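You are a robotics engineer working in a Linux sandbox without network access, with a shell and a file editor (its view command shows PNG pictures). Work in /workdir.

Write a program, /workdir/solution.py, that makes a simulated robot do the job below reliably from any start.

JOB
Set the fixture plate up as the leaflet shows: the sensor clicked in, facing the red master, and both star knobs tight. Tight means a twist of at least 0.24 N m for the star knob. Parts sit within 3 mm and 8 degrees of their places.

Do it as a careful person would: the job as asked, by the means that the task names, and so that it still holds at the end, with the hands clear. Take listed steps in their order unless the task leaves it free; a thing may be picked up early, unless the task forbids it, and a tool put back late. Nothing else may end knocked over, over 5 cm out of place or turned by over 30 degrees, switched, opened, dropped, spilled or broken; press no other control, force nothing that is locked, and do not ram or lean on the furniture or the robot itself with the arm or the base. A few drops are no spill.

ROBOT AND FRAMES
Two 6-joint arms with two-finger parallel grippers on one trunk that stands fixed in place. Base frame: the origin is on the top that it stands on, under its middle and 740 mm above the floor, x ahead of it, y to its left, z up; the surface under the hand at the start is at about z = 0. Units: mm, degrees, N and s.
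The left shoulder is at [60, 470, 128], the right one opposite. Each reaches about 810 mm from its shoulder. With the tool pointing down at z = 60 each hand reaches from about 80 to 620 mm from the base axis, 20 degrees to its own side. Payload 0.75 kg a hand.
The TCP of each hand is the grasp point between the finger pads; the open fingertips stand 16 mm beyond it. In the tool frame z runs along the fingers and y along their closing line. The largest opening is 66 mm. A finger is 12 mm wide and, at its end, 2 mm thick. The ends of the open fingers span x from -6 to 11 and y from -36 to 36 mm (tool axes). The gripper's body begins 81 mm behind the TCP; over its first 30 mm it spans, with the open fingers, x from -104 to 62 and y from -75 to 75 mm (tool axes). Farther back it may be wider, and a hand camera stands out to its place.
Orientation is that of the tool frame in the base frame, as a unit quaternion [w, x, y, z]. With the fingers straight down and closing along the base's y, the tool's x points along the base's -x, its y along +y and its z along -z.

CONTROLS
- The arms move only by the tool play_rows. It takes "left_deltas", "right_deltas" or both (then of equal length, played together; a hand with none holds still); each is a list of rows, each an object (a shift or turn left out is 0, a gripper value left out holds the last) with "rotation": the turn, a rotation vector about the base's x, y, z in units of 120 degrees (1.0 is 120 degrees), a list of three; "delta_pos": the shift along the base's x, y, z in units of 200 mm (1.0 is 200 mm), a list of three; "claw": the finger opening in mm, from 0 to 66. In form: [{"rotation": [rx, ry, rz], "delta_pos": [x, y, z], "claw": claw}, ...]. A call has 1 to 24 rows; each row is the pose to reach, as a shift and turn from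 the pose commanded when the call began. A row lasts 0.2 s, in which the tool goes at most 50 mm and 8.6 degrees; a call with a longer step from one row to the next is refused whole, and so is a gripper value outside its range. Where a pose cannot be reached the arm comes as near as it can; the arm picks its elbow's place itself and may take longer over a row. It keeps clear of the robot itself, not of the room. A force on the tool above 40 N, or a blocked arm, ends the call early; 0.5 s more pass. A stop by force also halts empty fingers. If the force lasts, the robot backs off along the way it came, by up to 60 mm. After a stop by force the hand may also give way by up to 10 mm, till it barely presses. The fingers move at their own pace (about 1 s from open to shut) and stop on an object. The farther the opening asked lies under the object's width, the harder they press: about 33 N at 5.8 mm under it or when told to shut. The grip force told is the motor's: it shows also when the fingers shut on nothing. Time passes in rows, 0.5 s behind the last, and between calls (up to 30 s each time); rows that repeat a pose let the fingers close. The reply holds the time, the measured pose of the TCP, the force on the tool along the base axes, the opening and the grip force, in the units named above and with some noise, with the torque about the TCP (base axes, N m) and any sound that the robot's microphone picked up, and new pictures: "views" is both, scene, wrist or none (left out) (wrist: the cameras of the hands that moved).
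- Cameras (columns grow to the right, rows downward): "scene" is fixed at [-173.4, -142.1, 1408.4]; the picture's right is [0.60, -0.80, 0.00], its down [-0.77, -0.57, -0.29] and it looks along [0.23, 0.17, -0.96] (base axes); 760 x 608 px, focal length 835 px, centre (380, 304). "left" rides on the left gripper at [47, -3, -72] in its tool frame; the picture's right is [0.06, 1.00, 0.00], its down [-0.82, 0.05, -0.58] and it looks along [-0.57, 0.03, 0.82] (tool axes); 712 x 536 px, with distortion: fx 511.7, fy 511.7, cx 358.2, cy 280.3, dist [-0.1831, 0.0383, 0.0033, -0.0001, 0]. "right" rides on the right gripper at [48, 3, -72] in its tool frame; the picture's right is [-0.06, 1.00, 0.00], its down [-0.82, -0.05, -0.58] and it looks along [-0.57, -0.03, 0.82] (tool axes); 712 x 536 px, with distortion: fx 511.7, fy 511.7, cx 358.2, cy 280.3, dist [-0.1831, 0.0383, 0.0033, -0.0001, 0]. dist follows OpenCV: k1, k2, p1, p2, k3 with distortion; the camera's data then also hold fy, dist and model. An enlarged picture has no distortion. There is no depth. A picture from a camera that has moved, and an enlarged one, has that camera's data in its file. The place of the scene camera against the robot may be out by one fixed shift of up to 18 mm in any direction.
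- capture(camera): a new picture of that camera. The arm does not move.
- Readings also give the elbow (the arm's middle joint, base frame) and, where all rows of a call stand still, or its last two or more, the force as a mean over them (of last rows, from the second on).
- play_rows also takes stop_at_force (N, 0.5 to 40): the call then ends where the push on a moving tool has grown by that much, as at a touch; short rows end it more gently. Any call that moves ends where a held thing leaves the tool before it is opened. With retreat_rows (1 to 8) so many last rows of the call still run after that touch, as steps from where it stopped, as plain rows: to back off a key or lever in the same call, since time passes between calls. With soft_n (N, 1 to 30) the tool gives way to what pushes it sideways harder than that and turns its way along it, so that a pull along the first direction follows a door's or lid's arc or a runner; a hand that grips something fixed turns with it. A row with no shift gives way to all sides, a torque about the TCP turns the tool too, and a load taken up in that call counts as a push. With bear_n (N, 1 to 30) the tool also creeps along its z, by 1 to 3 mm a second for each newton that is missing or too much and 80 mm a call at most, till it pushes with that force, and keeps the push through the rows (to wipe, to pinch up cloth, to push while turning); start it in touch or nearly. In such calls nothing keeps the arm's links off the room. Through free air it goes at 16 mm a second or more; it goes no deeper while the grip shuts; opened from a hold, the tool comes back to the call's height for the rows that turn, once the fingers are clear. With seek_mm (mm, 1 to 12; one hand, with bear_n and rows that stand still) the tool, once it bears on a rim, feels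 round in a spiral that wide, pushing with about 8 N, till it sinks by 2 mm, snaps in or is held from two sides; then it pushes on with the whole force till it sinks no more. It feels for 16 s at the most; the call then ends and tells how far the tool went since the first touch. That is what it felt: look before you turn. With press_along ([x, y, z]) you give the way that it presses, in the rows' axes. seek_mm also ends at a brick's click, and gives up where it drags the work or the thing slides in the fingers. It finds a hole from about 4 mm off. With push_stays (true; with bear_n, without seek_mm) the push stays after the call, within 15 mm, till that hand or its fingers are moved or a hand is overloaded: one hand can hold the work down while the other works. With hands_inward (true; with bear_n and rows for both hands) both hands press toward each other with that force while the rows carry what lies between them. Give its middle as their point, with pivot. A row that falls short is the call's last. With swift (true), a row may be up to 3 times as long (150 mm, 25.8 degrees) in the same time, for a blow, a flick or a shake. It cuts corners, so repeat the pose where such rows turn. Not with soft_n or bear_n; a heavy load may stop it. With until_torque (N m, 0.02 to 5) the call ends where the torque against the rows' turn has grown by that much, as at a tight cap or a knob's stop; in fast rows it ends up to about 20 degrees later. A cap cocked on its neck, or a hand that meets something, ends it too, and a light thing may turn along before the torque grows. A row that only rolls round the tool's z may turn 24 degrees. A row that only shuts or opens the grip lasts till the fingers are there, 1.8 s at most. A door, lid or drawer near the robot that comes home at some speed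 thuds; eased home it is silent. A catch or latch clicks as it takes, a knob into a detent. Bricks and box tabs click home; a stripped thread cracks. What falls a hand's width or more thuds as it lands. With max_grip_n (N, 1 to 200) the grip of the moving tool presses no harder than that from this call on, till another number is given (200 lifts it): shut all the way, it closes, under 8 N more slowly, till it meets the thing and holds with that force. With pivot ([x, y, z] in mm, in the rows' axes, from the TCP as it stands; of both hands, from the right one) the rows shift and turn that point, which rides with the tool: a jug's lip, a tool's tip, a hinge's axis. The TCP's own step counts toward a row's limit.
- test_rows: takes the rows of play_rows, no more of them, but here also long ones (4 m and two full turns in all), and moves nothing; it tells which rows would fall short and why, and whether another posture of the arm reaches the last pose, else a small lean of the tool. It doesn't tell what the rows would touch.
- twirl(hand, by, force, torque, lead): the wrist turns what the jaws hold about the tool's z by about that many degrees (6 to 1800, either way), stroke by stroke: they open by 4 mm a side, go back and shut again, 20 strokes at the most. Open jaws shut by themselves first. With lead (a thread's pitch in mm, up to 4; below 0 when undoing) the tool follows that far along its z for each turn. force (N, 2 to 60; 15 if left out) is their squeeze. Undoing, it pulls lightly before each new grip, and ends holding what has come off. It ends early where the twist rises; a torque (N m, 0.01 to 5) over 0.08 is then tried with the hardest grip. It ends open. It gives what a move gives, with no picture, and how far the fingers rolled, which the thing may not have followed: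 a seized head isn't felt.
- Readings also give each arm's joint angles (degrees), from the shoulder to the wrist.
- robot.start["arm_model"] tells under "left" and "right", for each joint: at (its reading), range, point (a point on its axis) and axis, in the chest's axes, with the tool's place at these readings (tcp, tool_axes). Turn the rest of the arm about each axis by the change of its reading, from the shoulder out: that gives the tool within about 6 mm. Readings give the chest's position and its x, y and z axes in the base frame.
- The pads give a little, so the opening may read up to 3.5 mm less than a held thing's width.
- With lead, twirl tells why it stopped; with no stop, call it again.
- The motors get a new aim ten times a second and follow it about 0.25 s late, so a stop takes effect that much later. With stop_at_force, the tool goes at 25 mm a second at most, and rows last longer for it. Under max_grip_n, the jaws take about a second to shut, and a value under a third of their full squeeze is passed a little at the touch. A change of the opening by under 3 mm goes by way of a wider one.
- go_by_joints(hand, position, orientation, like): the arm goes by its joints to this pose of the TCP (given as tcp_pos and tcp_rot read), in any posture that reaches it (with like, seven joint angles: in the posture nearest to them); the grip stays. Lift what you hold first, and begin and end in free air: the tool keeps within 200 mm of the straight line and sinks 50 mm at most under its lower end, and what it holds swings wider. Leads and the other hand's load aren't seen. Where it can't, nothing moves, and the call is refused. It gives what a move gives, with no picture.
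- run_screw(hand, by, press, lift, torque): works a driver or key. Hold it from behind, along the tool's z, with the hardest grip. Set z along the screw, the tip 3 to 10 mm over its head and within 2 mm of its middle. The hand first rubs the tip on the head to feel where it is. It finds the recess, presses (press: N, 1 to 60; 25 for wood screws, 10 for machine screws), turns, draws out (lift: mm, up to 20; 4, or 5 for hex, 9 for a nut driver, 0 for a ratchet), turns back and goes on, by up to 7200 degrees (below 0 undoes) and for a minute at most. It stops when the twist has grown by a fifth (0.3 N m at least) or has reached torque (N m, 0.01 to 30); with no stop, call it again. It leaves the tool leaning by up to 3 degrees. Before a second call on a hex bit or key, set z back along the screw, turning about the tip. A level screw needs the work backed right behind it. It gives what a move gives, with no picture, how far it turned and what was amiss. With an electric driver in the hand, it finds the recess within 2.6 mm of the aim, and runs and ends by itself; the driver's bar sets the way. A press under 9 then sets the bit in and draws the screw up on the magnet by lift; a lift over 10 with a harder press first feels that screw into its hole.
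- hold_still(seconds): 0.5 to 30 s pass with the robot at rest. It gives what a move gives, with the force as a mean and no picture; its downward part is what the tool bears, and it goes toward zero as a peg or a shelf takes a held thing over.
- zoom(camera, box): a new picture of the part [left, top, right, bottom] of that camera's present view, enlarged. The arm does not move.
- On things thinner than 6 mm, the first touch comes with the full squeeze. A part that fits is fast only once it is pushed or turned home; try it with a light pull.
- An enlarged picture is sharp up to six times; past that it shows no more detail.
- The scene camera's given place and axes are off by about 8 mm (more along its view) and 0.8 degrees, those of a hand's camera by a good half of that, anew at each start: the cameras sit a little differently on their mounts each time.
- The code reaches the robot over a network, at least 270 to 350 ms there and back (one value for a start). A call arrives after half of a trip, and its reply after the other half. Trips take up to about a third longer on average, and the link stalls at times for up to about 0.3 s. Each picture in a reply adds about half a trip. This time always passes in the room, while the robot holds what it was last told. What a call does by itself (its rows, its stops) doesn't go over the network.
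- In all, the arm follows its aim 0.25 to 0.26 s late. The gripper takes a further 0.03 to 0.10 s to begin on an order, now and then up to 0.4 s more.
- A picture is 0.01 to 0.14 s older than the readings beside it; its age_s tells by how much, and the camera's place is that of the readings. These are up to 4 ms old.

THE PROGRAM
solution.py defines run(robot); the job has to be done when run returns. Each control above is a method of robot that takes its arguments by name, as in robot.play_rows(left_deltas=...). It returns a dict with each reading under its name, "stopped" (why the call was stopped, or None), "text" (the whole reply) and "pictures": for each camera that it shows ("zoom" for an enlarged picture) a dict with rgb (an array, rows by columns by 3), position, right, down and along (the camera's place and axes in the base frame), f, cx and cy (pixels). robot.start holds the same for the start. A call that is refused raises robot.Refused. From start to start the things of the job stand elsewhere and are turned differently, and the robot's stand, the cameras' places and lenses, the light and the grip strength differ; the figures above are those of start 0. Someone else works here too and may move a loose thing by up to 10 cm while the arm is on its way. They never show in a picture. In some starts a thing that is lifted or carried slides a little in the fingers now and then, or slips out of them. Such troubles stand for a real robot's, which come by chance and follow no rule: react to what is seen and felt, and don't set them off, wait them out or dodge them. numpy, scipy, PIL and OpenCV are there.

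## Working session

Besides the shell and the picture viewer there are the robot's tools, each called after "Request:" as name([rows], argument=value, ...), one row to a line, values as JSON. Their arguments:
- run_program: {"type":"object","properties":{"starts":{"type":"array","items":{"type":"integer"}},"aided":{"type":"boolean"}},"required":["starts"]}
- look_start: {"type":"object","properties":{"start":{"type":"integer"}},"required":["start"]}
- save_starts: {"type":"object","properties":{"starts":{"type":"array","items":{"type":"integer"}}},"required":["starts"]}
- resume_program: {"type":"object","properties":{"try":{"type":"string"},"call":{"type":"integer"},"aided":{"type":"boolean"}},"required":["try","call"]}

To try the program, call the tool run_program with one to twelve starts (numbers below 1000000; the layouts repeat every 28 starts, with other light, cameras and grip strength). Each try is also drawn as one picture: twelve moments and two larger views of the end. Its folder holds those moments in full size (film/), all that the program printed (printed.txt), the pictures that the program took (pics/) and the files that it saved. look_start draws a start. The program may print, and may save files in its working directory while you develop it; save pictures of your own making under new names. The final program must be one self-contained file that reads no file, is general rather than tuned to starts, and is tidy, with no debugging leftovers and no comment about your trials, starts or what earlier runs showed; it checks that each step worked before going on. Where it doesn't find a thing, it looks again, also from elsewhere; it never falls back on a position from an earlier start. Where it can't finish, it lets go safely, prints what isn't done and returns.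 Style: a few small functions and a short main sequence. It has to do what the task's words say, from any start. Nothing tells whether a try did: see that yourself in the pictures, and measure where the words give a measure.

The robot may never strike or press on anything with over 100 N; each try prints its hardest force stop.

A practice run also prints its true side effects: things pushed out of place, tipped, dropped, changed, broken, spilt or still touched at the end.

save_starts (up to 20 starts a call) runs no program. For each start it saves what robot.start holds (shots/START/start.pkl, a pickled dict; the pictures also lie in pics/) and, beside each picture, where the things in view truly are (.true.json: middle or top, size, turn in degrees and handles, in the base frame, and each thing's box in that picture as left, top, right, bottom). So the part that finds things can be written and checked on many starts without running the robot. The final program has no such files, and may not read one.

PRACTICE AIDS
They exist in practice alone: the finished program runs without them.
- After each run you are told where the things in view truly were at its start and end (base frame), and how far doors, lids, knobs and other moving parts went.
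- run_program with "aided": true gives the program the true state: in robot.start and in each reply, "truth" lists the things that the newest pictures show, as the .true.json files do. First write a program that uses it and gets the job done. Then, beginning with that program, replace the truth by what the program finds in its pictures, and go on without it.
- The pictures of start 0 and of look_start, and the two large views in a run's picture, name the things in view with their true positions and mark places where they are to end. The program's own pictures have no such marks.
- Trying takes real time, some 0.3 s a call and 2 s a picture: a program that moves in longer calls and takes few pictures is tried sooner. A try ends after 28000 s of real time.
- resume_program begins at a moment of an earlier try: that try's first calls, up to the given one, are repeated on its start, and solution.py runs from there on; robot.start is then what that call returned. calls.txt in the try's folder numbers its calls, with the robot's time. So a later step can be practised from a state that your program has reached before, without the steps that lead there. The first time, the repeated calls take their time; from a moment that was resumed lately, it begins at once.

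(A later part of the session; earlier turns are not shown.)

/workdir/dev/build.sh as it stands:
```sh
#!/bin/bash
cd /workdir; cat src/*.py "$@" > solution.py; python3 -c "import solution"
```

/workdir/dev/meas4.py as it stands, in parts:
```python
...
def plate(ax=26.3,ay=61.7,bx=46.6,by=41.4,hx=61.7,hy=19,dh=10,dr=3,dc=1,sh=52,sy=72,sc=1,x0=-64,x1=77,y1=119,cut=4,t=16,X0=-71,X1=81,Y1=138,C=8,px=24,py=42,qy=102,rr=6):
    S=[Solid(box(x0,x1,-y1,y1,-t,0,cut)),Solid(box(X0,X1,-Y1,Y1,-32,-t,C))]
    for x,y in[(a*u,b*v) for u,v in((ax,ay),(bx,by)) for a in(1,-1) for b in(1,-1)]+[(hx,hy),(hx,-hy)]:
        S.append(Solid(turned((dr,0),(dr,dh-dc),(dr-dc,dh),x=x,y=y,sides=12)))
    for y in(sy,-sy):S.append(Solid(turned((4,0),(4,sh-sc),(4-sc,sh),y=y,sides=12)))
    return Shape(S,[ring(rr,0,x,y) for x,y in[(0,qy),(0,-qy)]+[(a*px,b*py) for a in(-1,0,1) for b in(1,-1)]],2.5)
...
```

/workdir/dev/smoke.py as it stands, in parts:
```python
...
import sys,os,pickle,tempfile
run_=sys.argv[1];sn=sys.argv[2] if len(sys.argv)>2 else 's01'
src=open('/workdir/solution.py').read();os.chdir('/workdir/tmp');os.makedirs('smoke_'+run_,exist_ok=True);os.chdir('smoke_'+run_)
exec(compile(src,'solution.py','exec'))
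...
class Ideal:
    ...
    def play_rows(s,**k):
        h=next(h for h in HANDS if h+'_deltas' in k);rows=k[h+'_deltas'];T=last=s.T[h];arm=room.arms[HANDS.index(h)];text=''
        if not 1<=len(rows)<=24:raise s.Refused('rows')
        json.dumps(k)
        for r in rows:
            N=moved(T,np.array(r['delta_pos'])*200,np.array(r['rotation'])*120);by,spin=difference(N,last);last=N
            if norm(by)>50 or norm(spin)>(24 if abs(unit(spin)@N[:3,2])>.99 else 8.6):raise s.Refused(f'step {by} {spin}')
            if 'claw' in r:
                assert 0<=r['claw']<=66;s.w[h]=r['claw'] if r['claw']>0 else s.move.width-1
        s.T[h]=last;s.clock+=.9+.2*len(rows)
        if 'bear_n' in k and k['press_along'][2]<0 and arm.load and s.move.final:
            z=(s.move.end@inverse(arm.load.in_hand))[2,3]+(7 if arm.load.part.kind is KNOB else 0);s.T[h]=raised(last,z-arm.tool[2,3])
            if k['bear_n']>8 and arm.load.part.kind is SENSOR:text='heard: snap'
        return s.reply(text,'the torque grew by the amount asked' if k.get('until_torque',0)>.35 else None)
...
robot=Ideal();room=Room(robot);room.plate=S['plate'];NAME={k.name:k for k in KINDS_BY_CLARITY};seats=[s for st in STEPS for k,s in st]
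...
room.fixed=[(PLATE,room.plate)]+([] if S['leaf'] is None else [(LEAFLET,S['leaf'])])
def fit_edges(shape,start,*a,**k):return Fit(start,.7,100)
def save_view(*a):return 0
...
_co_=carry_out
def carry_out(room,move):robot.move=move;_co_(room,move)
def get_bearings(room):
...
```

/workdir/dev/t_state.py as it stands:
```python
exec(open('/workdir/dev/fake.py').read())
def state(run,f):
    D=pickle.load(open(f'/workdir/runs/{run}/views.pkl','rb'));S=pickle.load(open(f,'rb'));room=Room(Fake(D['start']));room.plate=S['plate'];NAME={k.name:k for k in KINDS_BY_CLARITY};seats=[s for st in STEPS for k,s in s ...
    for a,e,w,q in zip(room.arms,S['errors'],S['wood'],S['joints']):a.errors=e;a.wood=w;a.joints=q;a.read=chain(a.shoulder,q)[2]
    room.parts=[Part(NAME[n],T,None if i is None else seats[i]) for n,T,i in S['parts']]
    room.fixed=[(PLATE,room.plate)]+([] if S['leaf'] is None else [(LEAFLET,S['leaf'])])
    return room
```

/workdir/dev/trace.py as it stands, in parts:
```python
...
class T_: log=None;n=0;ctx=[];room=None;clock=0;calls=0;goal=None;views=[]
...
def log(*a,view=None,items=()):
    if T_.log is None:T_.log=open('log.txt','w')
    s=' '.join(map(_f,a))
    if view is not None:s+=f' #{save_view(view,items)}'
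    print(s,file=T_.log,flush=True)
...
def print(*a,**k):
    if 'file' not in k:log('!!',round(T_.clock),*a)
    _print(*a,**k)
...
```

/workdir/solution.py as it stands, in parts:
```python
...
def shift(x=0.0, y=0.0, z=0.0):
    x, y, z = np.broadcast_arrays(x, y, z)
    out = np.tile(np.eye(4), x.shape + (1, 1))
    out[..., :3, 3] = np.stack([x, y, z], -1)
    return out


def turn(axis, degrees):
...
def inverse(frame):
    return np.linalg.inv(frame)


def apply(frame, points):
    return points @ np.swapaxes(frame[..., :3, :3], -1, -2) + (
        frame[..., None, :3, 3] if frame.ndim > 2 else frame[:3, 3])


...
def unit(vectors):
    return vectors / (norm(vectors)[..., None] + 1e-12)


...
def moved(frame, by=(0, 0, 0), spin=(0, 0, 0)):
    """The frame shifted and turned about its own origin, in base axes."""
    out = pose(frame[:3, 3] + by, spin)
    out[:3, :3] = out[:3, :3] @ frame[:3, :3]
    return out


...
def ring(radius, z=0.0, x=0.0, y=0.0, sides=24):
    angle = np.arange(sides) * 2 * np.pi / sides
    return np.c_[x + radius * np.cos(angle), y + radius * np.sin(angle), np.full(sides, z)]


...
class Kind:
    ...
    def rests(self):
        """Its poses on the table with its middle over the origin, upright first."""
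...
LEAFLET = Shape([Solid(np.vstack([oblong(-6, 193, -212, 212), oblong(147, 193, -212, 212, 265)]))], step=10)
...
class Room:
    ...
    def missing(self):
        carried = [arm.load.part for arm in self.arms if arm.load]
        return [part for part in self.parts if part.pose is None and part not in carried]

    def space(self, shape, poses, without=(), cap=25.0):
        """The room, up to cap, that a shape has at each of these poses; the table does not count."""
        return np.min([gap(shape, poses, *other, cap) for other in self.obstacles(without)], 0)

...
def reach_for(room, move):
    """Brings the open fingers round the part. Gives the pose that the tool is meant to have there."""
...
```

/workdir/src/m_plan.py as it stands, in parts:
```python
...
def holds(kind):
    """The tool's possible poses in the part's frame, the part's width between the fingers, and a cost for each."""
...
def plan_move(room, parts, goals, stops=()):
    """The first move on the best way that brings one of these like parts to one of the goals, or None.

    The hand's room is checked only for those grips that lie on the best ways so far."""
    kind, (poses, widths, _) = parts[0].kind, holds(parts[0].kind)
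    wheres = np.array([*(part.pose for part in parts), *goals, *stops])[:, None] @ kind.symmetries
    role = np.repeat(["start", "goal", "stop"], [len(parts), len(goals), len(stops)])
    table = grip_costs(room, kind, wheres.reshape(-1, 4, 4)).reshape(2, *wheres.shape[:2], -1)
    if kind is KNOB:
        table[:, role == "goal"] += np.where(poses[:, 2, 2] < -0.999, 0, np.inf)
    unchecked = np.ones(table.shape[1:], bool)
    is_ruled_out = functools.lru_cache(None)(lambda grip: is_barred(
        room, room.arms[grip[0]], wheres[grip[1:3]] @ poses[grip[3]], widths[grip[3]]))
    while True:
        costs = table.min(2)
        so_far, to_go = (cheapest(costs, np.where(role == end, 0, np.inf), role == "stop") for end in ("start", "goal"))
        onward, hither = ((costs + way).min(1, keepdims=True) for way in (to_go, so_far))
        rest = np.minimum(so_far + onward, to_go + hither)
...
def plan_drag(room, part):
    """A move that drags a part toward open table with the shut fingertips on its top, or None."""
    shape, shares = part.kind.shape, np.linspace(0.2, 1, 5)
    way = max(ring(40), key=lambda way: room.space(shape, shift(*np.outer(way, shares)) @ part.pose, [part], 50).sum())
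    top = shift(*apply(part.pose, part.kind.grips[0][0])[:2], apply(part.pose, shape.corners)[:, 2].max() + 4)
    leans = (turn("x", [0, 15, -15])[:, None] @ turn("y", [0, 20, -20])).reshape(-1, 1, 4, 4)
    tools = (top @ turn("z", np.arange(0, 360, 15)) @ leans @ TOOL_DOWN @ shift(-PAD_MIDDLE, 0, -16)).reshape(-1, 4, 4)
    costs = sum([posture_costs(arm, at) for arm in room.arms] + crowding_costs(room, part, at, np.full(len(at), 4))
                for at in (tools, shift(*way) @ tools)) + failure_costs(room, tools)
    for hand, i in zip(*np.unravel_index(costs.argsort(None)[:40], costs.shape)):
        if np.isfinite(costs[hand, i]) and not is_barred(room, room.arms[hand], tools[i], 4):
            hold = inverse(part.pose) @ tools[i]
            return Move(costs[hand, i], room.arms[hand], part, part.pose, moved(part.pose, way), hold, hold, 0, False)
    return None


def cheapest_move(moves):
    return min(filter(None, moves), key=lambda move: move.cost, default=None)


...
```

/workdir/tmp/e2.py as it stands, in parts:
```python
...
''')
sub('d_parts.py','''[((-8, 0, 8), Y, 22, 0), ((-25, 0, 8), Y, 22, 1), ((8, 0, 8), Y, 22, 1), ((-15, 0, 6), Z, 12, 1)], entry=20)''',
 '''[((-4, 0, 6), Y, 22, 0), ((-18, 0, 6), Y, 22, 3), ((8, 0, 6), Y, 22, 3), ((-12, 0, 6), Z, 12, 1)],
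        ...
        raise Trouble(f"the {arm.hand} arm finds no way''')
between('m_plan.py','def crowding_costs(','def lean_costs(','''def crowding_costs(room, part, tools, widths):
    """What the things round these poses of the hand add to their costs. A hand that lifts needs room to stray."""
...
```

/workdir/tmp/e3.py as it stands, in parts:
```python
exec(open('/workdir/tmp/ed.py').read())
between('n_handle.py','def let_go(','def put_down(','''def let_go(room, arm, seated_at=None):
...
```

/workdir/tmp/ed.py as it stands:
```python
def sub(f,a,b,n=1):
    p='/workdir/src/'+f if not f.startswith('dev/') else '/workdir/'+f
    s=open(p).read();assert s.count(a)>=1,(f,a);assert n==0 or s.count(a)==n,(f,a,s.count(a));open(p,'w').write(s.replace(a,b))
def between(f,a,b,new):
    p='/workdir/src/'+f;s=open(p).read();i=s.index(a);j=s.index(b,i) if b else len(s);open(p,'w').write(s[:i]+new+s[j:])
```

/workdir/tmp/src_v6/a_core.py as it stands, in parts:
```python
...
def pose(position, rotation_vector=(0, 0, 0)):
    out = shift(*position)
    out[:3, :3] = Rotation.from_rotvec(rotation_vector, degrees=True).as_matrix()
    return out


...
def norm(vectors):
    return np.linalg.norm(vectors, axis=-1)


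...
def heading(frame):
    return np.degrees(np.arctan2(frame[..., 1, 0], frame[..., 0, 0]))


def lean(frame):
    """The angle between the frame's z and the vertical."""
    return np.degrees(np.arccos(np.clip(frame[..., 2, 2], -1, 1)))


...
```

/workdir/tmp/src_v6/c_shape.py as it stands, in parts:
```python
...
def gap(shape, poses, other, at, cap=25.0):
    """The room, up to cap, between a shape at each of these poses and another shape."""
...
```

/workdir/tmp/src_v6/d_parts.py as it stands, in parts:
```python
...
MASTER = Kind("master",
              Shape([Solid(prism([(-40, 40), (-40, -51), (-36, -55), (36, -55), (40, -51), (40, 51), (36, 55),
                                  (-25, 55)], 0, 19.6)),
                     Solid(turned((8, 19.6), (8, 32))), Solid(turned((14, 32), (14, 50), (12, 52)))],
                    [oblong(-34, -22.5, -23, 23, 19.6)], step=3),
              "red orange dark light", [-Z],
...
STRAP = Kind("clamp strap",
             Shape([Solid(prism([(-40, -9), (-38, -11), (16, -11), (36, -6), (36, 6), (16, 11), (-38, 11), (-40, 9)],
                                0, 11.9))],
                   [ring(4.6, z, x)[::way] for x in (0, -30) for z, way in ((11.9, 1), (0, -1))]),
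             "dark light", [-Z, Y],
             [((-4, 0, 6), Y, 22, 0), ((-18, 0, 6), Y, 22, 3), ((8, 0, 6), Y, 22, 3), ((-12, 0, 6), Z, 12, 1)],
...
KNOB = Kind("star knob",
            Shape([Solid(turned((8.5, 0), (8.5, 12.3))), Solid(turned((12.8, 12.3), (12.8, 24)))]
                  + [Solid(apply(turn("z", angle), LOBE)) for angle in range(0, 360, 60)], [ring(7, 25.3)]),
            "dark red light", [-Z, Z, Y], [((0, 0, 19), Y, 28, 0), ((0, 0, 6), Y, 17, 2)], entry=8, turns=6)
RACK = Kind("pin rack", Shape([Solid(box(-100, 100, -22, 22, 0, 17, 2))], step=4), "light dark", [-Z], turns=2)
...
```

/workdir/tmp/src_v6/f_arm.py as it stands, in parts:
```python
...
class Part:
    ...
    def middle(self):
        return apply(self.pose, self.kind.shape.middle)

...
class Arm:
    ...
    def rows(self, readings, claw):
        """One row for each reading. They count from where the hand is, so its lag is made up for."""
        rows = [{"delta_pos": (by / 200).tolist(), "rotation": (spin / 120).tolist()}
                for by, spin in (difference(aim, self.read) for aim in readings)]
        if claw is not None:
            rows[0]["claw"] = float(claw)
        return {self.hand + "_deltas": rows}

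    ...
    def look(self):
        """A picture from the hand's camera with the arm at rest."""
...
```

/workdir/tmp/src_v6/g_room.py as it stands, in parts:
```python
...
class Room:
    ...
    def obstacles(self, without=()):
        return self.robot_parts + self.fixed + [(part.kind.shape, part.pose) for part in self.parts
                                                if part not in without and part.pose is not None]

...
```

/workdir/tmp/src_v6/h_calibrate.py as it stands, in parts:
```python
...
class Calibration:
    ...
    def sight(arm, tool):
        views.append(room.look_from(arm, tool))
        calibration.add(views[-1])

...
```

```bash
cd /workdir && cat src/h_calibrate.py src/i_survey.py src/j_colours.py && sed -n 1,149p src/k_search.py
```

```text
# ---------------------------------------------------------------- calibration on the plate

LANDMARKS = np.vstack([BUSHINGS, oblong(-64, 78, -120, 120), [(0, 72, STUD_HEIGHT), (0, -72, STUD_HEIGHT)]])


def dark_spots(view):
    """The middles of dark, round spots on a light ground."""
    grey = cv2.cvtColor(view.rgb, cv2.COLOR_RGB2GRAY)
    ground = cv2.morphologyEx(grey, cv2.MORPH_CLOSE, np.ones((55, 55)))
    mask = ((grey < 0.5 * ground) & (ground > 60)).astype(np.uint8)
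    spots = []
    for contour in cv2.findContours(mask, cv2.RETR_LIST, cv2.CHAIN_APPROX_NONE)[0]:
        if 20 < len(contour) < 220:
            middle, (short, long), _ = cv2.fitEllipse(contour)
            size = long * norm(view.at_height(middle, PLATE_TOP) - view.pose[:3, 3]) / view.f
            if (9 < size < 17 and short > 0.5 * long
                    and abs(cv2.contourArea(contour) / (np.pi * short * long / 4) - 1) < 0.08):
                spots.append(middle)
    return np.array(spots).reshape(-1, 2)


def match_bushings(view, spots):
    """The best way to lay the pattern of bushings on the spots, as pairs of plate points and pixels."""
    seen, pattern = view.at_height(spots, PLATE_TOP) @ [1, 1j, 0], BUSHINGS @ [1, 1j, 0]
    best = (4.0, None)
    for (i, j), (k, m) in itertools.product(itertools.permutations(range(len(seen)), 2),
                                            itertools.combinations(range(len(pattern)), 2)):
        scale = (pattern[k] - pattern[m]) / (seen[i] - seen[j] + 1e-9)
        if abs(abs(scale) - 1) < 0.2:
            misses = np.abs((pattern[k] + scale * (seen - seen[i]))[:, None] - pattern)
            hit = misses.min(0) < 7
            merit = (1 - misses.min(0)[hit] / 14).sum()
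            if merit > best[0]:
                best = (merit, (BUSHINGS[hit], spots[misses.argmin(0)[hit]], -np.angle(scale, deg=True)))
    return best[1]


def find_plate(view):
    """The plate's pose as this view has it, or None."""
    match = match_bushings(view, dark_spots(view))
    if not match:
        return None
    points, pixels, angle = match
    start = shift(*view.at_height(pixels, PLATE_TOP).mean(0)) @ turn("z", angle) @ shift(*-points.mean(0))
    change = least_squares(lambda x: np.r_[(view.project(apply(moved(start, x[:3], x[3:]), points)) - pixels).ravel(),
                                           x / 10], np.zeros(6), loss="soft_l1").x
    start = moved(start, change[:3], change[3:])
    fit = max((fit_edges(PLATE, start @ turn("z", half), [view], [3, 3, 5, 2, 2, 1], (4, 3, 2, 1.5, 1.5))
               for half in (0, 180)), key=lambda fit: fit.score)
    return fit.pose if fit.score > 0.4 else None


class Calibration:
    """Finds the arms' errors and the plate's pose from pictures of the plate."""

    def __init__(self, room):
        self.room, self.sightings, self.guess = room, [], None

    def add(self, view):
        plate = find_plate(view)
        if plate is None:
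            return False
        points = apply(plate, LANDMARKS)
        local = apply(inverse(view.pose), points)
        self.sightings.append((view.arm, view.joints, local[:, :2] / local[:, 2:], view.shows(view.project(points))))
        if self.guess is None:
            self.guess = np.r_[plate[:2, 3], heading(plate), NO_ERRORS, NO_ERRORS]
        self.solve()
        return True

    def misses(self, x):
        plate, errors = shift(x[0], x[1], PLATE_TOP) @ turn("z", x[2]), np.split(x[3:], 2)
        out = [error / ERROR_SPREAD for error in errors]
        for arm, error in zip(self.room.arms, errors):
            own = [sighting[1:] for sighting in self.sightings if sighting[0] is arm]
            if own:
                joints, seen, shown = map(np.array, zip(*own))
                local = apply(inverse(arm.camera(joints, error)) @ plate, LANDMARKS)
                out.append(1000 * (local[..., :2] / local[..., 2:] - seen)[shown].ravel())
        return np.concatenate(out)

    def solve(self):
        result = least_squares(self.misses, self.guess, loss="soft_l1", f_scale=1.5, max_nfev=40)
        self.guess = x = result.x
        self.room.plate = shift(x[0], x[1], PLATE_TOP) @ turn("z", x[2])
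        for arm, error in zip(self.room.arms, np.split(x[3:], 2)):
            arm.errors = error

    def count(self, arm):
        return sum(sighting[0] is arm for sighting in self.sightings)


def spread_out(arm, tools, count):
    """So many of the poses, with joint angles as unlike as can be."""
    joints = arm.joints_for(tools) / [15, 20, 30, 20, 20, 80]
    chosen = [norm(joints - joints.mean(0)).argmax()]
    while len(chosen) < count:
        chosen.append(norm(joints[:, None] - joints[chosen]).min(1).argmax())
    return tools[chosen]


def calibrate(room):
    """Looks for the plate, and then at it from all sides with each hand. Gives the pictures taken."""
    calibration, views = Calibration(room), []

    def sight(arm, tool):
        views.append(room.look_from(arm, tool))
        calibration.add(views[-1])

    for arm in room.arms:
        room.park(arm)
    for arm in room.arms:
        for across in (0, 130, -130, 60, -60, 260, -260):
            if not calibration.count(arm):
                target = room.plate[:3, 3] if room.plate is not None else [300, across, PLATE_TOP]
                tools = room.viewpoints(arm, [target], (300, 380))
                if len(tools):
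                    sight(arm, next(travel_order(arm, tools)))
        for _ in range(3):
            if 0 < calibration.count(arm) < 10:
                tools = room.viewpoints(arm, apply(room.plate, BUSHINGS / 4), (200, 320), 2500, 50)
                for tool in travel_order(arm, spread_out(arm, tools, 12 - calibration.count(arm))):
                    sight(arm, tool)
        if calibration.count(arm) < 8:
            raise Trouble(f"the {arm.hand} camera did not see the plate often enough")
    return [place_view(view) for view in views]


# ---------------------------------------------------------------- looking over the table

def table_cells(room):
    """Points all over the part of the table that the arms can reach."""
    cells = np.mgrid[-40:620:30, -630:631:30, 10:11].reshape(3, -1).T.astype(float)
    keep = np.min([norm(cells - arm.shoulder) for arm in room.arms], 0) < 640
    for shape, at in room.robot_parts:
        keep &= np.min([solid.distance(apply(inverse(at), cells)) for solid in shape.solids], 0) > 0
    return cells[keep]


def coverage(room, view, cameras, cells):
    """Which cells each of these camera poses would show well, judging by a view from the same camera."""
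    local = apply(inverse(cameras), cells)
    pixels = view.centre + view.f * local[..., :2] / np.maximum(local[..., 2:], 1)
    way = cameras[:, None, :3, 3] - cells
    good = (norm(way) < 480) & (unit(way)[..., 2] > 0.68)
    for margin in ((30, 0), (-30, 0), (0, 30), (0, -30)):
        good &= view.shows(pixels + margin)
    for row, camera in zip(good, cameras):
        for shape, at in room.robot_parts:
            if row.any():
                row[row] = ~shape.hides(apply(inverse(at), cells[row]), apply(inverse(at), camera[:3, 3]))
    return good


def survey(room, views, cells, looks):
    """Takes more pictures until each cell shows in so many of the views."""
    shown = sum(coverage(room, view, view.pose[None], cells)[0] for view in views)
    wanted = np.maximum(np.full(len(cells), looks) - shown, 0)
    arms = sorted(room.arms, key=lambda arm: arm is not room.working)
    options = []
    for arm in arms:
        tools = room.viewpoints(arm, cells, (300, 420), 2000, 35)
        options += zip(itertools.repeat(arm), tools, coverage(room, arm.open_view, tools @ arm.mount, cells))
    chosen = []
    while options and len(chosen) < 30:
        arm, tool, shown = options.pop(int(np.argmax([option[2] @ wanted ** 2 for option in options])))
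        if shown @ wanted ** 2 < 8:
            break
        chosen.append((arm, tool))
        wanted = np.maximum(wanted - shown, 0)
    return [room.look_from(arm, tool) for arm in arms
            for tool in travel_order(arm, [tool for owner, tool in chosen if owner is arm] or np.zeros((0, 4, 4)))]


# ---------------------------------------------------------------- colours

COLOURS = ("unknown", "wood", "brass", "orange", "red", "green", "blue", "dark", "light")


def chroma(rgb):
    """Red and blue against green, as logarithms."""
    logs = np.log(rgb + np.float32(8))
    return logs[..., ::2] - logs[..., 1:2]


def wood_chroma(views, cells):
    """The table's colour as these views have it."""
    samples = []
    for view in views:
        pixels = view.project(cells)
        samples.append(chroma(pick(view.rgb, pixels[view.shows(pixels)])))
    return np.median(np.vstack(samples), 0)


def colour_map(view):
    """For each pixel, its colour as an index into COLOURS."""
    rgb = cv2.GaussianBlur(view.rgb, (3, 3), 0.7)
    red, blue = np.moveaxis(chroma(rgb) - view.arm.wood, -1, 0)
    wood = (np.hypot(red, blue) < 0.08) & (view.blind == 0)
    level = np.median(rgb[..., 1][wood]) if wood.mean() > 0.02 else 130
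    grey = blue - red > 0.23
    tests = {"unknown": view.blind > 0,
             "green": (red < -0.45) & (blue < 0.3),
             "blue": blue > 0.5,
             "red": (red > 0.17) & (blue > 0.03),
             "orange": (red > 0.24) & (red > -0.5 * blue),
             "brass": (blue < -0.15) | (blue < 0.03) & (red + blue < -0.17),
             "dark": grey & (rgb[..., 1] < 0.7 * level) | (rgb[..., 1] < 0.25 * level),
             "light": grey}
    return np.select(list(tests.values()), [COLOURS.index(name) for name in tests], 1).astype(np.uint8)


# ---------------------------------------------------------------- finding things

def grid(low, high, z, step):
    """A level grid of points; rows go along y and columns along x."""
    x, y = np.meshgrid(np.arange(low[0], high[0] + step / 2, step), np.arange(low[1], high[1] + step / 2, step))
    return np.stack([x, y, np.full_like(x, z)], -1)


def cast(shape, where, eye, z, step):
    """The shadow that the shape casts from eye onto the level z: a mask, and the grid index of its corner."""
    shadows = []
    for solid in shape.solids:
        rays = apply(where, solid.corners) - eye
        shadows.append((eye[:2] + rays[:, :2] * (z - eye[2]) / rays[:, 2:]) / step)
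    low = np.floor(np.vstack(shadows).min(0)).astype(int)
    mask = np.zeros((np.ceil(np.vstack(shadows).max(0)).astype(int) - low + 1)[::-1], np.float32)
    for shadow in shadows:
        cv2.fillConvexPoly(mask, cv2.convexHull(((shadow - low) * 8).round().astype(np.int32)), 1, shift=3)
    return mask, low


class Search:
    """Looks for things in some views. What is known already is left out of them."""

    def __init__(self, views, known):
        self.views, self.known = views, []
        self.maps = [view.colours.copy() for view in views]
        for shape, at in known:
            self.leave_out(shape, at)

    def leave_out(self, shape, at):
        self.known.append((shape, at))
        for view, colours in zip(self.views, self.maps):
            colours[cv2.dilate(view.outline(shape, at), np.ones((7, 7))) > 0] = 0

    def see_through_plate(self, plate):
        """Counts the plate's top as background, like the table, and leaves out its base."""
        for view, colours in zip(self.views, self.maps):
            top = view.outline(PLATE_FACE, plate) > 0
            colours[top & (colours == COLOURS.index("light"))] = COLOURS.index("wood")
            colours[~top & (view.outline(PLATE, plate) > 0) & (colours >= COLOURS.index("blue"))] = 0

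    def colours_at(self, points):
        return np.array([pick(colours, view.project(points)) for view, colours in zip(self.views, self.maps)])

    def spots(self, kind, low, high, floor):
        """Places where most views have the kind's main colour; those that stand out most come first."""
        colour, shares = COLOURS.index(kind.colours.split()[0]), []
        heights = floor + np.array([8, 20, 44] if kind is POST else [8, 20])
        for z in heights:
            points = grid(low, high, z, 3.0)
            seen = self.colours_at(points)
            shares.append((seen == colour).sum(0) / ((seen > 0).sum(0) + 0.3))
        share = np.max(shares, 0)
        share = cv2.GaussianBlur(share, (0, 0), 1.2) - 0.7 * cv2.GaussianBlur(share, (0, 0), kind.shape.radius / 2)
        while share.max() > 0.22:
            at = np.unravel_index(share.argmax(), share.shape)
            spot = np.r_[points[at][:2], heights[np.array(shares)[:, at[0], at[1]].argmax()]]
            share[norm(points - points[at]) < 16] = 0
            if (self.colours_at(spot + ring(3, sides=6)) == colour).any():
                yield spot

    def best_views(self, spot, count=5):
        """The indices of the nearest views that show the spot and what lies round it."""
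        shown = (self.colours_at(spot + ring(12, sides=8)) > 0).mean(1)
        order = np.argsort([norm(view.pose[:3, 3] - spot) / (0.2 + share) for view, share in zip(self.views, shown)])
        return [i for i in order if shown[i] > 0.3][:count]

    def guesses(self, kind, spot, chosen, floor):
        """Poses round the spot in which the kind's outline covers the most of its colours, the best first."""
        step = 1.5 if kind.shape.radius < 50 else 3.0
        reach, half = int(0.8 * kind.shape.radius / step), int((2 * kind.shape.radius + 90) / step)
        corner = np.round(spot[:2] / step).astype(int) - half
        points = grid(corner * step, (corner + 2 * half) * step, floor + 12, step)
        main, *others = kind.colours.split()
        worth = np.float32([1 if name == main else 0.3 if name in others else -1 for name in COLOURS])
        worth[:2] = 0, -0.15 if kind is POST else -1
        maps = [worth[pick(self.maps[i], self.views[i].project(points))] for i in chosen]
        out = []
        for rest in kind.rests:
            for yaw in np.arange(0, 360 / (kind.turns if abs(rest[2, 2]) > 0.99 else 1), 7.5 if step > 2 else 15):
                where, total = shift(*(corner + half) * step, floor) @ turn("z", yaw) @ rest, 0
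                for i, image in zip(chosen, maps):
                    mask, low = cast(kind.shape, where, self.views[i].pose[:3, 3], floor + 12, step)
                    x, y = np.maximum(low - corner - reach, 0)
                    total += cv2.matchTemplate(image[y:y + mask.shape[0] + 2 * reach, x:x + mask.shape[1] + 2 * reach],
                                               mask, cv2.TM_CCORR)
                _, merit, _, at = cv2.minMaxLoc(total)
                out.append((merit * step ** 2 / len(maps), shift(*(np.array(at) - reach) * step) @ where))
        return sorted(out, key=lambda guess: -guess[0])

    def find(self, kind, spot, floor):
        """The kind's best fit round the spot, or None."""
        chosen = self.best_views(spot)
        guesses = self.guesses(kind, spot, chosen[:3], floor) if chosen else []
        views, starts = [self.views[i] for i in chosen], []
        near = [(shape, at) for shape, at in self.known if norm(apply(at, shape.middle) - spot) < shape.radius + 120]
        for merit, where in guesses:
            if merit > max(30, 0.7 * guesses[0][0]) and all(mismatch(kind, where, other)[1] > 35 for other in starts):
                starts.append(where)

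        def best_fit(poses, spread):
            return max((fit_edges(kind.shape, where, views, spread, (8, 6, 4, 3, 2, 1.5), blockers=near, slack=0.5)
                        for where in poses), key=lambda fit: likeness(kind, fit, views))

        if not starts:
            return None
        resting = best_fit(starts[:6], [3, 3, 1.5, 1, 1, 10])
        resting = best_fit([resting.pose, *look_alikes(kind, resting.pose)], [3, 3, 0.5, 0.5, 0.5, 10])
        if not 0.17 < resting.score < 0.7:
            return resting
        leaning = best_fit([moved(resting.pose, 3 * UP, spin) for spin in (0 * X, *ring(14, sides=4))],
                           [4, 4, 4, 12, 12, 10])
        leaning = best_fit([leaning.pose, *look_alikes(kind, leaning.pose)], [4, 4, 4, 12, 12, 10])
        return leaning if leaning.score > resting.score + 0.06 else resting


def look_alikes(kind, where):
    """Poses that a first fit may have been taken in by: the twin, and for a long thing, shifts along it."""
    slides = [shift(way * kind.shape.radius / 8) for way in (1, -1) if kind in (RACK, STRAP)]
    return [where @ change for change in slides + [kind.twin] if change is not None]


def likeness(kind, fit, views):
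    """A fit's score, with a little more for standing upright and for the right colour at the kind's plain points."""
    votes = []
    for view in views if kind.plain else ():
        points = np.array(kind.plain, float)
        points = points[~kind.shape.hides(points, apply(inverse(fit.pose), view.pose[:3, 3]))]
        colours = pick(view.colours, view.project(apply(fit.pose, points)))
        votes += [1 if colour == COLOURS.index(kind.colours.split()[0]) else -1 for colour in colours if colour]
    return fit.score + 0.04 * (lean(fit.pose) < 20) + 0.15 * sum(votes) / (len(votes) + 1)


def mismatch(kind, where, other):
    """How far two poses of a part are apart, in mm and degrees, allowing for its symmetry."""
    traces = np.trace((where @ kind.symmetries)[:, :3, :3] @ other[:3, :3].T, axis1=1, axis2=2)
    return (norm(apply(where, kind.shape.middle) - apply(other, kind.shape.middle)),
            np.degrees(np.arccos(np.clip((traces.max() - 1) / 2, -1, 1))))


def find_leaflet(search):
    """The stand's pose, from the line where it meets the wood."""
    points = grid((380, -620), (640, 620), 0, 2.0)
    seen = search.colours_at(points)
    solid = np.float32(np.clip(((seen > 1).sum(0) - 4 * (seen == 1).sum(0)) / ((seen > 0).sum(0) + 0.3), -1, 1))
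    pattern, best = np.full((230, 40), -1, np.float32), (0, None)
```

```bash
cd /workdir && python3 - <<'EOF'
exec(open('/workdir/tmp/ed.py').read())
s=open('src/h_calibrate.py').read().replace('def sight(arm, tool)','def look(arm, tool)').replace('sight(arm, next','look(arm, next').replace('                    sight(arm, tool)','                    look(arm, tool)');open('src/h_calibrate.py','w').write(s)
EOF
cat > tmp/t_dist.py <<'EOF'
exec(open('/workdir/dev/t_state.py').read())
import glob
seen={};rows=[]
for r in sorted(glob.glob('/workdir/runs/02[2-5]_start*')):
    n=int(r.split('start')[1])%28
    if n in seen or not os.path.exists(r+'/s01.pkl'):continue
    room=state(os.path.basename(r),r+'/s01.pkl');seen[n]=os.path.basename(r)
    g=[]
    for p in room.parts:
        if p.pose is None or p.kind is RACK:continue
        sh=room.arms[int(p.kind in(MASTER,STRAP,KNOB))].shoulder
        gp=[gap(p.kind.shape,p.pose[None],s,at,60)[0] for s,at in room.obstacles([p])]
        rows.append((norm(p.middle[:2]-sh[:2]),*p.middle[:2],min(gp[:3]),gp[3],min(gp[4:]),lean(p.pose)))
    print(n,room.plate[:2,3].round(),round(heading(room.plate)),[a.shoulder.round() for a in room.arms][0],[at[:2,3].round() for s,at in room.fixed[1:]])
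R=np.array(rows);print(np.percentile(R,[0,1,5,25,50,95,99,100],axis=0).round());print(list(seen.values()))
EOF
export OMP_NUM_THREADS=1 OPENBLAS_NUM_THREADS=1; python3 tmp/t_dist.py
```

```text
0 [309.  -5.] -1 [ 60. 470. 128.] [array([527., -19.])]
1 [299. -97.] 0 [ 60. 470. 128.] [array([ 479., -126.])]
2 [298.   4.] 1 [ 60. 470. 128.] [array([497.,  54.])]
3 [304.  58.] 1 [ 60. 470. 128.] [array([509., 111.])]
4 [250. -49.] 1 [ 60. 470. 128.] [array([456.,  -9.])]
5 [301. -96.] 0 [ 60. 470. 128.] [array([ 509., -109.])]
6 [297.  -3.] -1 [ 60. 470. 128.] [array([510., -23.])]
7 [301.   5.] 1 [ 60. 470. 128.] [array([489.,  87.])]
8 [ 294. -103.] 0 [ 60. 470. 128.] [array([ 491., -169.])]
13 [ 297. -102.] 0 [ 60. 470. 128.] [array([502., -95.])]
14 [299.  -1.] 0 [ 60. 470. 128.] [array([518., -73.])]
18 [250.  50.] 0 [ 60. 470. 128.] [array([442.,  24.])]
9 [295.  -1.] -1 [ 60. 470. 128.] [array([507., 119.])]
10 [302.   1.] 0 [ 60. 470. 128.] [array([516., -21.])]
11 [253. 101.] 0 [ 60. 470. 128.] [array([467., 142.])]
12 [301.  -1.] 0 [ 60. 470. 128.] [array([517., 103.])]
15 [249.  48.] 0 [ 60. 470. 128.] [array([459.,  28.])]
16 [301.   0.] 0 [ 60. 470. 128.] [array([517.,  27.])]
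17 [302.  -1.] 0 [ 60. 470. 128.] [array([509.,   5.])]
19 [ 251. -149.] 0 [ 60. 470. 128.] [array([470., -64.])]
[[ 117.   -4. -567.   -3.   -7.   -1.    0.]
 [ 135.   28. -470.    6.   -1.    1.    0.]
 [ 173.   71. -364.   29.    6.   17.    0.]
 [ 278.  158. -123.   60.   34.   31.    0.]
 [ 364.  272.   99.   60.   60.   47.    0.]
 [ 579.  458.  439.   60.   60.   60.    0.]
 [ 661.  485.  494.   60.   60.   60.   99.]
 [ 692.  554.  587.   60.   60.   60.  180.]]
['022_start56', '022_start57', '022_start58', '022_start59', '022_start60', '022_start61', '022_start62', '022_start63', '022_start64', '022_start69', '022_start70', '022_start74', '024_start121', '024_start122', '024_start123', '024_start124', '024_start127', '024_start128', '025_start129', '025_start131']
```

```bash
cd /workdir && python3 - <<'EOF'
s=open('dev/smoke.py').read()
s=s.replace("run_=sys.argv[1];sn=sys.argv[2] if len(sys.argv)>2 else 's01'","""seed=int(sys.argv[1]);sn='s01'
BASES=['022_start56','022_start57','022_start59','022_start60','022_start74','024_start123','024_start127','025_start131','025_start130','022_start64'];run_=BASES[seed%len(BASES)]""")
s=s.replace("'smoke_'+run_","f'stress_{seed}'")
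s=s.replace("def fit_edges(","""rng=np.random.default_rng(seed)
for p in room.parts:
    if p.kind is not RACK:p.pose=None
for p in sorted(room.parts,key=lambda p:-p.kind.shape.radius):
    while p.pose is None:
        right=p.kind in(MASTER,STRAP,KNOB);xy=rng.uniform([0,-570 if right else -125],[520,105 if right else 570])
        if not 120<norm(xy-room.arms[int(right)].shoulder[:2])<690 or (xy[0]>485 and abs(xy[1])<150):continue
        rest=p.kind.rests[0 if rng.random()<.85 else rng.integers(len(p.kind.rests))]
        T=shift(*xy)@turn('z',rng.uniform(0,360))@rest;g=room.space(p.kind.shape,T[None],[p],30)[0]
        if apply(inverse(next(at for sh,at in room.fixed if sh is LEAFLET)),T[:3,3])[0]>0 and abs(xy[1])<330:continue
        if g>5 and (g<18 or rng.random()<.25):p.pose=T
_pd=plan_drag
def plan_drag(room,part):
    m=_pd(room,part);log('plan_drag',part.kind.name,part.middle,lean(part.pose),m and m.cost)
    if m:T_.drags.append(m)
    return m
T_.drags=[];_dc=drag_clear
def drag_clear(room,parts):
    T_.drags.clear();_dc(room,parts);m=cheapest_move(T_.drags)
    if m:m.part.lost_at=moved(m.start,(m.end-m.start)[:3,3]*.75)
def find_missing(room):
    for p in room.missing():p.pose,p.lost_at=p.lost_at,None
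def fit_edges(""",1)
s=s.replace("def carry_out(room,move):robot.move=move;_co_(room,move)","def carry_out(room,move):robot.move=move;T_.costs.append(round(move.cost));_co_(room,move)\nT_.costs=[]\n_rf=reach_for\ndef reach_for(room,move):robot.move=move;return _rf(room,move)")
s=s.replace("else s.move.width-1","else max(s.move.width-1,0)")
s+="\n_print('seed',seed,run_,len(T_.costs),'moves, costs',sorted(T_.costs)[-4:])\n"
open('dev/stress.py','w').write(s)
EOF
export OMP_NUM_THREADS=1 OPENBLAS_NUM_THREADS=1; dev/build.sh dev/trace.py; cp solution.py tmp/sol_stress.py; sed -i "s#/workdir/solution.py#/workdir/tmp/sol_stress.py#" dev/stress.py
mkdir -p tmp/st; seq 0 7 | timeout 570 xargs -P2 -I{} sh -c 'python3 dev/stress.py {} > tmp/st/{}.txt 2>&1'; for i in $(seq 0 7); do uniq -c tmp/st/$i.txt | tail -8 | cut -c1-170; done
```

```text
      1 The fixture is set up.
      1 seed 0 022_start56 18 moves, costs [8, 22, 42, 49]
      9 Step 7: no arm could bring a clamp strap to its seat from where it was.
      1 Stopped: too much has gone wrong.
      1 Not done: clamp strap, star knob, star knob.
      1 seed 1 022_start57 17 moves, costs [15, 21, 23, 46]
      9 Step 8: no arm could bring a star knob to its seat from where it was.
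      1 Stopped: too much has gone wrong.
      1 Not done: star knob.
      1 seed 2 022_start59 15 moves, costs [2, 5, 5, 8]
      9 Step 8: no arm could bring a star knob to its seat from where it was.
      1 Stopped: too much has gone wrong.
      1 Not done: star knob.
      1 seed 3 022_start60 18 moves, costs [16, 17, 23, 44]
      1 The fixture is set up.
      1 seed 4 022_start74 19 moves, costs [11, 24, 25, 48]
      1 The fixture is set up.
      1 seed 5 024_start123 21 moves, costs [15, 18, 41, 51]
```

```bash
cd /workdir && for i in 1 2 3; do grep plan_drag tmp/stress_$i/log.txt | uniq -c | head -5; done; for i in 0 1 3 4 5; do echo $i; grep "^==" tmp/stress_$i/log.txt | awk '{for(i=1;i<=NF;i++) if($i=="final"||$i=="STOP") if($(i+1)>14) print}' | cut -c1-150; done; tail -2 tmp/stress_6/log.txt tmp/stress_7/log.txt | cut -c1-200
```

```text
      1 plan_drag clamp strap [340.0 -278.9 11.0] 90.00 0.00
      1 plan_drag clamp strap [340.0 -308.9 11.0] 90.00 0.00
      1 plan_drag clamp strap [347.8 -337.9 11.0] 90.00 0.00
      1 plan_drag clamp strap [373.8 -322.9 11.0] 90.00 0.00
      1 plan_drag clamp strap [344.8 -330.7 11.0] 90.00 0.00
      1 plan_drag star knob [417.6 -321.9 14.3] 90.00 0.00
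      1 plan_drag star knob [447.6 -321.9 14.3] 90.00 0.00
      1 plan_drag star knob [477.6 -321.9 14.3] 90.00 0.00
      1 plan_drag star knob [507.6 -321.9 14.3] 90.00 0.00
      1 plan_drag star knob [537.6 -321.9 14.3] 90.00 0.00
      1 plan_drag star knob [174.9 -276.8 14.3] 90.00 0.00
      1 plan_drag star knob [204.9 -276.8 14.3] 90.00 0.00
      1 plan_drag star knob [234.9 -276.8 14.3] 90.00 0.00
      1 plan_drag star knob [264.9 -276.8 14.3] 90.00 0.00
      1 plan_drag star knob [294.9 -276.8 14.3] 90.00 0.00
0
== 194 orange corner locator left STOP 49.22 [392.6 224.5 24.0] 180 > [80.0 87.1 24.0] 180 tilt 0 0 w 34
== 246 orange corner locator right STOP 42.43 [80.0 87.1 24.0] 180 > [349.2 -320.8 12.0] 90 tilt 52 38 w 34
== 289 orange corner locator right final 21.64 [349.2 -320.8 12.0] 90 > [268.5 52.2 32.0] 0 tilt 45 45 w 13
1
== 114 rest pin left STOP 46.10 [433.2 123.4 12.0] 180 > [70.0 70.0 8.0] 90 tilt 38 53 w 16
== 168 rest pin right STOP 23.03 [70.0 70.0 8.0] 90 > [370.0 -330.0 8.0] 90 tilt 8 8 w 16
== 212 rest pin right final 14.57 [370.0 -330.0 8.0] 90 > [298.8 -138.9 32.0] 0 tilt 45 45 w 16
== 627 sensor left STOP 21.33 [117.8 135.9 6.5] 90 > [140.0 80.0 0.0] 0 tilt 45 45 w 24
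3
== 168 orange corner locator left STOP 15.58 [145.0 364.1 0.0] 0 > [295.0 175.0 0.0] 0 tilt 0 0 w 34
== 371 blue corner locator left STOP 43.78 [87.0 177.4 24.0] 180 > [365.0 152.0 12.0] 90 tilt 52 38 w 34
== 422 blue corner locator right STOP 23.00 [365.0 152.0 12.0] 90 > [70.0 -92.9 0.0] 0 tilt 45 45 w 13
== 705 heel post left final 17.30 [130.8 239.6 9.0] 90 > [251.0 -151.4 32.0] 0 tilt 52 38 w 18
4
== 320 blue corner locator left STOP 47.80 [397.3 397.8 24.0] 180 > [100.8 129.2 12.0] 90 tilt 38 53 w 13
== 369 blue corner locator right STOP 24.50 [100.8 129.2 12.0] 90 > [127.1 -70.0 0.0] 0 tilt 52 38 w 13
== 639 heel post left STOP 24.92 [26.3 344.8 9.0] 90 > [108.7 -81.3 9.0] 90 tilt 7 7 w 18
5
== 114 rest pin left STOP 51.06 [126.8 360.8 12.0] 180 > [100.0 -50.0 12.0] 180 tilt 15 15 w 8
== 157 rest pin right STOP 41.19 [100.0 -50.0 12.0] 180 > [320.0 -300.0 8.0] 90 tilt 38 53 w 16
== 201 rest pin right final 18.30 [320.0 -300.0 8.0] 90 > [229.0 143.0 32.0] 0 tilt 52 38 w 16
== 884 clamp strap right STOP 15.16 [103.0 -340.6 0.0] 0 > [111.4 -58.6 0.0] 0 tilt 22 22 w 22tail: option used in invalid context -- 2
```

```bash
cd /workdir && python3 - <<'EOF'
exec(open('/workdir/tmp/ed.py').read())
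sub('d_parts.py','''"dark red light", [-Z, Z, Y], [((0, 0, 19), Y, 28, 0), ((0, 0, 6), Y, 17, 2)], entry=8, turns=6)''',
'''"dark red light", [-Z, Z, Y], [((0, 0, 19), Y, 28, 0), ((0, 0, 6), Y, 17, 2), ((0, 0, 18), X, 32, 12)],
            entry=8, turns=6)''')
sub('m_plan.py','''np.where(poses[:, 2, 2] < -0.999, 0, np.inf)''','''np.where((poses[:, 2, 2] < -0.999) & (widths == widths[0]), 0, np.inf)''')
sub('m_plan.py','''    way = max(ring(40), key=lambda way: room.space(shape, shift(*np.outer(way, shares)) @ part.pose, [part], 50).sum())
''','''    way = max(room.random.permutation(ring(40)),
              key=lambda way: room.space(shape, shift(*np.outer(way, shares)) @ part.pose, [part], 50).sum())
''')
sub('m_plan.py','''    if kind is KNOB:
        table''','''    if kind is KNOB:  # it is screwed on from straight above, held by its flats
        table''')
sub('dev/stress.py','''    if m:m.part.lost_at=moved(m.start,(m.end-m.start)[:3,3]*.75)
''','''    if m:
        T=m.part.lost_at=moved(m.start,(m.end-m.start)[:3,3]*.75)
        if m.part.kind is STRAP and lean(T)>60 and abs(unit((m.end-m.start)[:3,3])@T[:3,2])>.6:m.part.lost_at=shift(*T[:2,3])@turn('z',heading(T))
''')
EOF
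export OMP_NUM_THREADS=1 OPENBLAS_NUM_THREADS=1; dev/build.sh dev/trace.py; cp solution.py tmp/sol_stress.py; python3 -c "
import solution as s
p,w,c=s.holds(s.KNOB);print(w[0],{x:(w==x).sum() for x in set(w)})"
grep -h "^==" runs/025_start130/log.txt | head -5 | cut -c1-150
(printf '%s\n' 2 3 1 $(seq 6 45) | xargs -P2 -I{} sh -c 'python3 dev/stress.py {} > tmp/st/{}.txt 2>&1' > /dev/null 2>&1 &) ; sleep 240; for i in 2 3; do uniq -c tmp/st/$i.txt | tail -8 | cut -c1-170; grep "^== .*star knob" tmp/stress_$i/log.txt | cut -c1-150; done
```

```text
28 {np.int64(32): np.int64(240), np.int64(17): np.int64(22), np.int64(28): np.int64(240)}
== 275 rest pin left final 2.42 [247.9 264.3 12.0] 0 > [251.5 7.8 32.0] 0 tilt 0 0 w 16
== 356 rest pin left final 3.03 [119.5 282.1 12.0] 0 > [275.1 91.9 32.0] 0 tilt 0 0 w 16
== 432 rest pin left STOP 60.15 [316.1 236.2 12.0] 180 > [100.0 0.0 12.0] 180 tilt 15 15 w 8
== 492 rest pin right STOP 45.39 [101.8 -0.0 12.0] 180 > [410.0 -330.0 8.0] 90 tilt 38 53 w 16
== 546 rest pin right final 16.15 [410.0 -330.0 8.0] 90 > [227.1 91.7 32.0] 0 tilt 52 38 w 16
      1 The fixture is set up.
      1 seed 2 022_start59 18 moves, costs [5, 8, 29, 47]
== 805 star knob right final 0.05 [399.8 -123.0 0.0] 0 > [305.6 -13.9 76.0] 0 tilt 0 0 w 28
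== 978 star knob right STOP 47.48 [428.3 -316.4 14.3] 90 > [101.5 8.5 14.3] 90 tilt 0 0 w 32
== 1028 star knob right STOP 29.17 [101.5 8.5 14.3] 90 > [110.0 0.0 0.0] 0 tilt 45 45 w 32
== 1077 star knob left final 0.05 [110.0 0.0 0.0] 0 > [302.2 130.1 76.0] 0 tilt 0 0 w 28
      1 The fixture is set up.
      1 seed 3 022_start60 20 moves, costs [17, 23, 29, 44]
== 956 star knob right final 0.05 [103.2 -164.9 0.0] 0 > [249.4 22.6 76.0] 0 tilt 0 0 w 28
== 1117 star knob right STOP 29.18 [186.0 -281.4 14.3] 90 > [340.0 -330.0 0.0] 0 tilt 45 45 w 32
== 1163 star knob right final 0.05 [340.0 -330.0 0.0] 0 > [250.7 -121.4 76.0] 0 tilt 0 0 w 28
```

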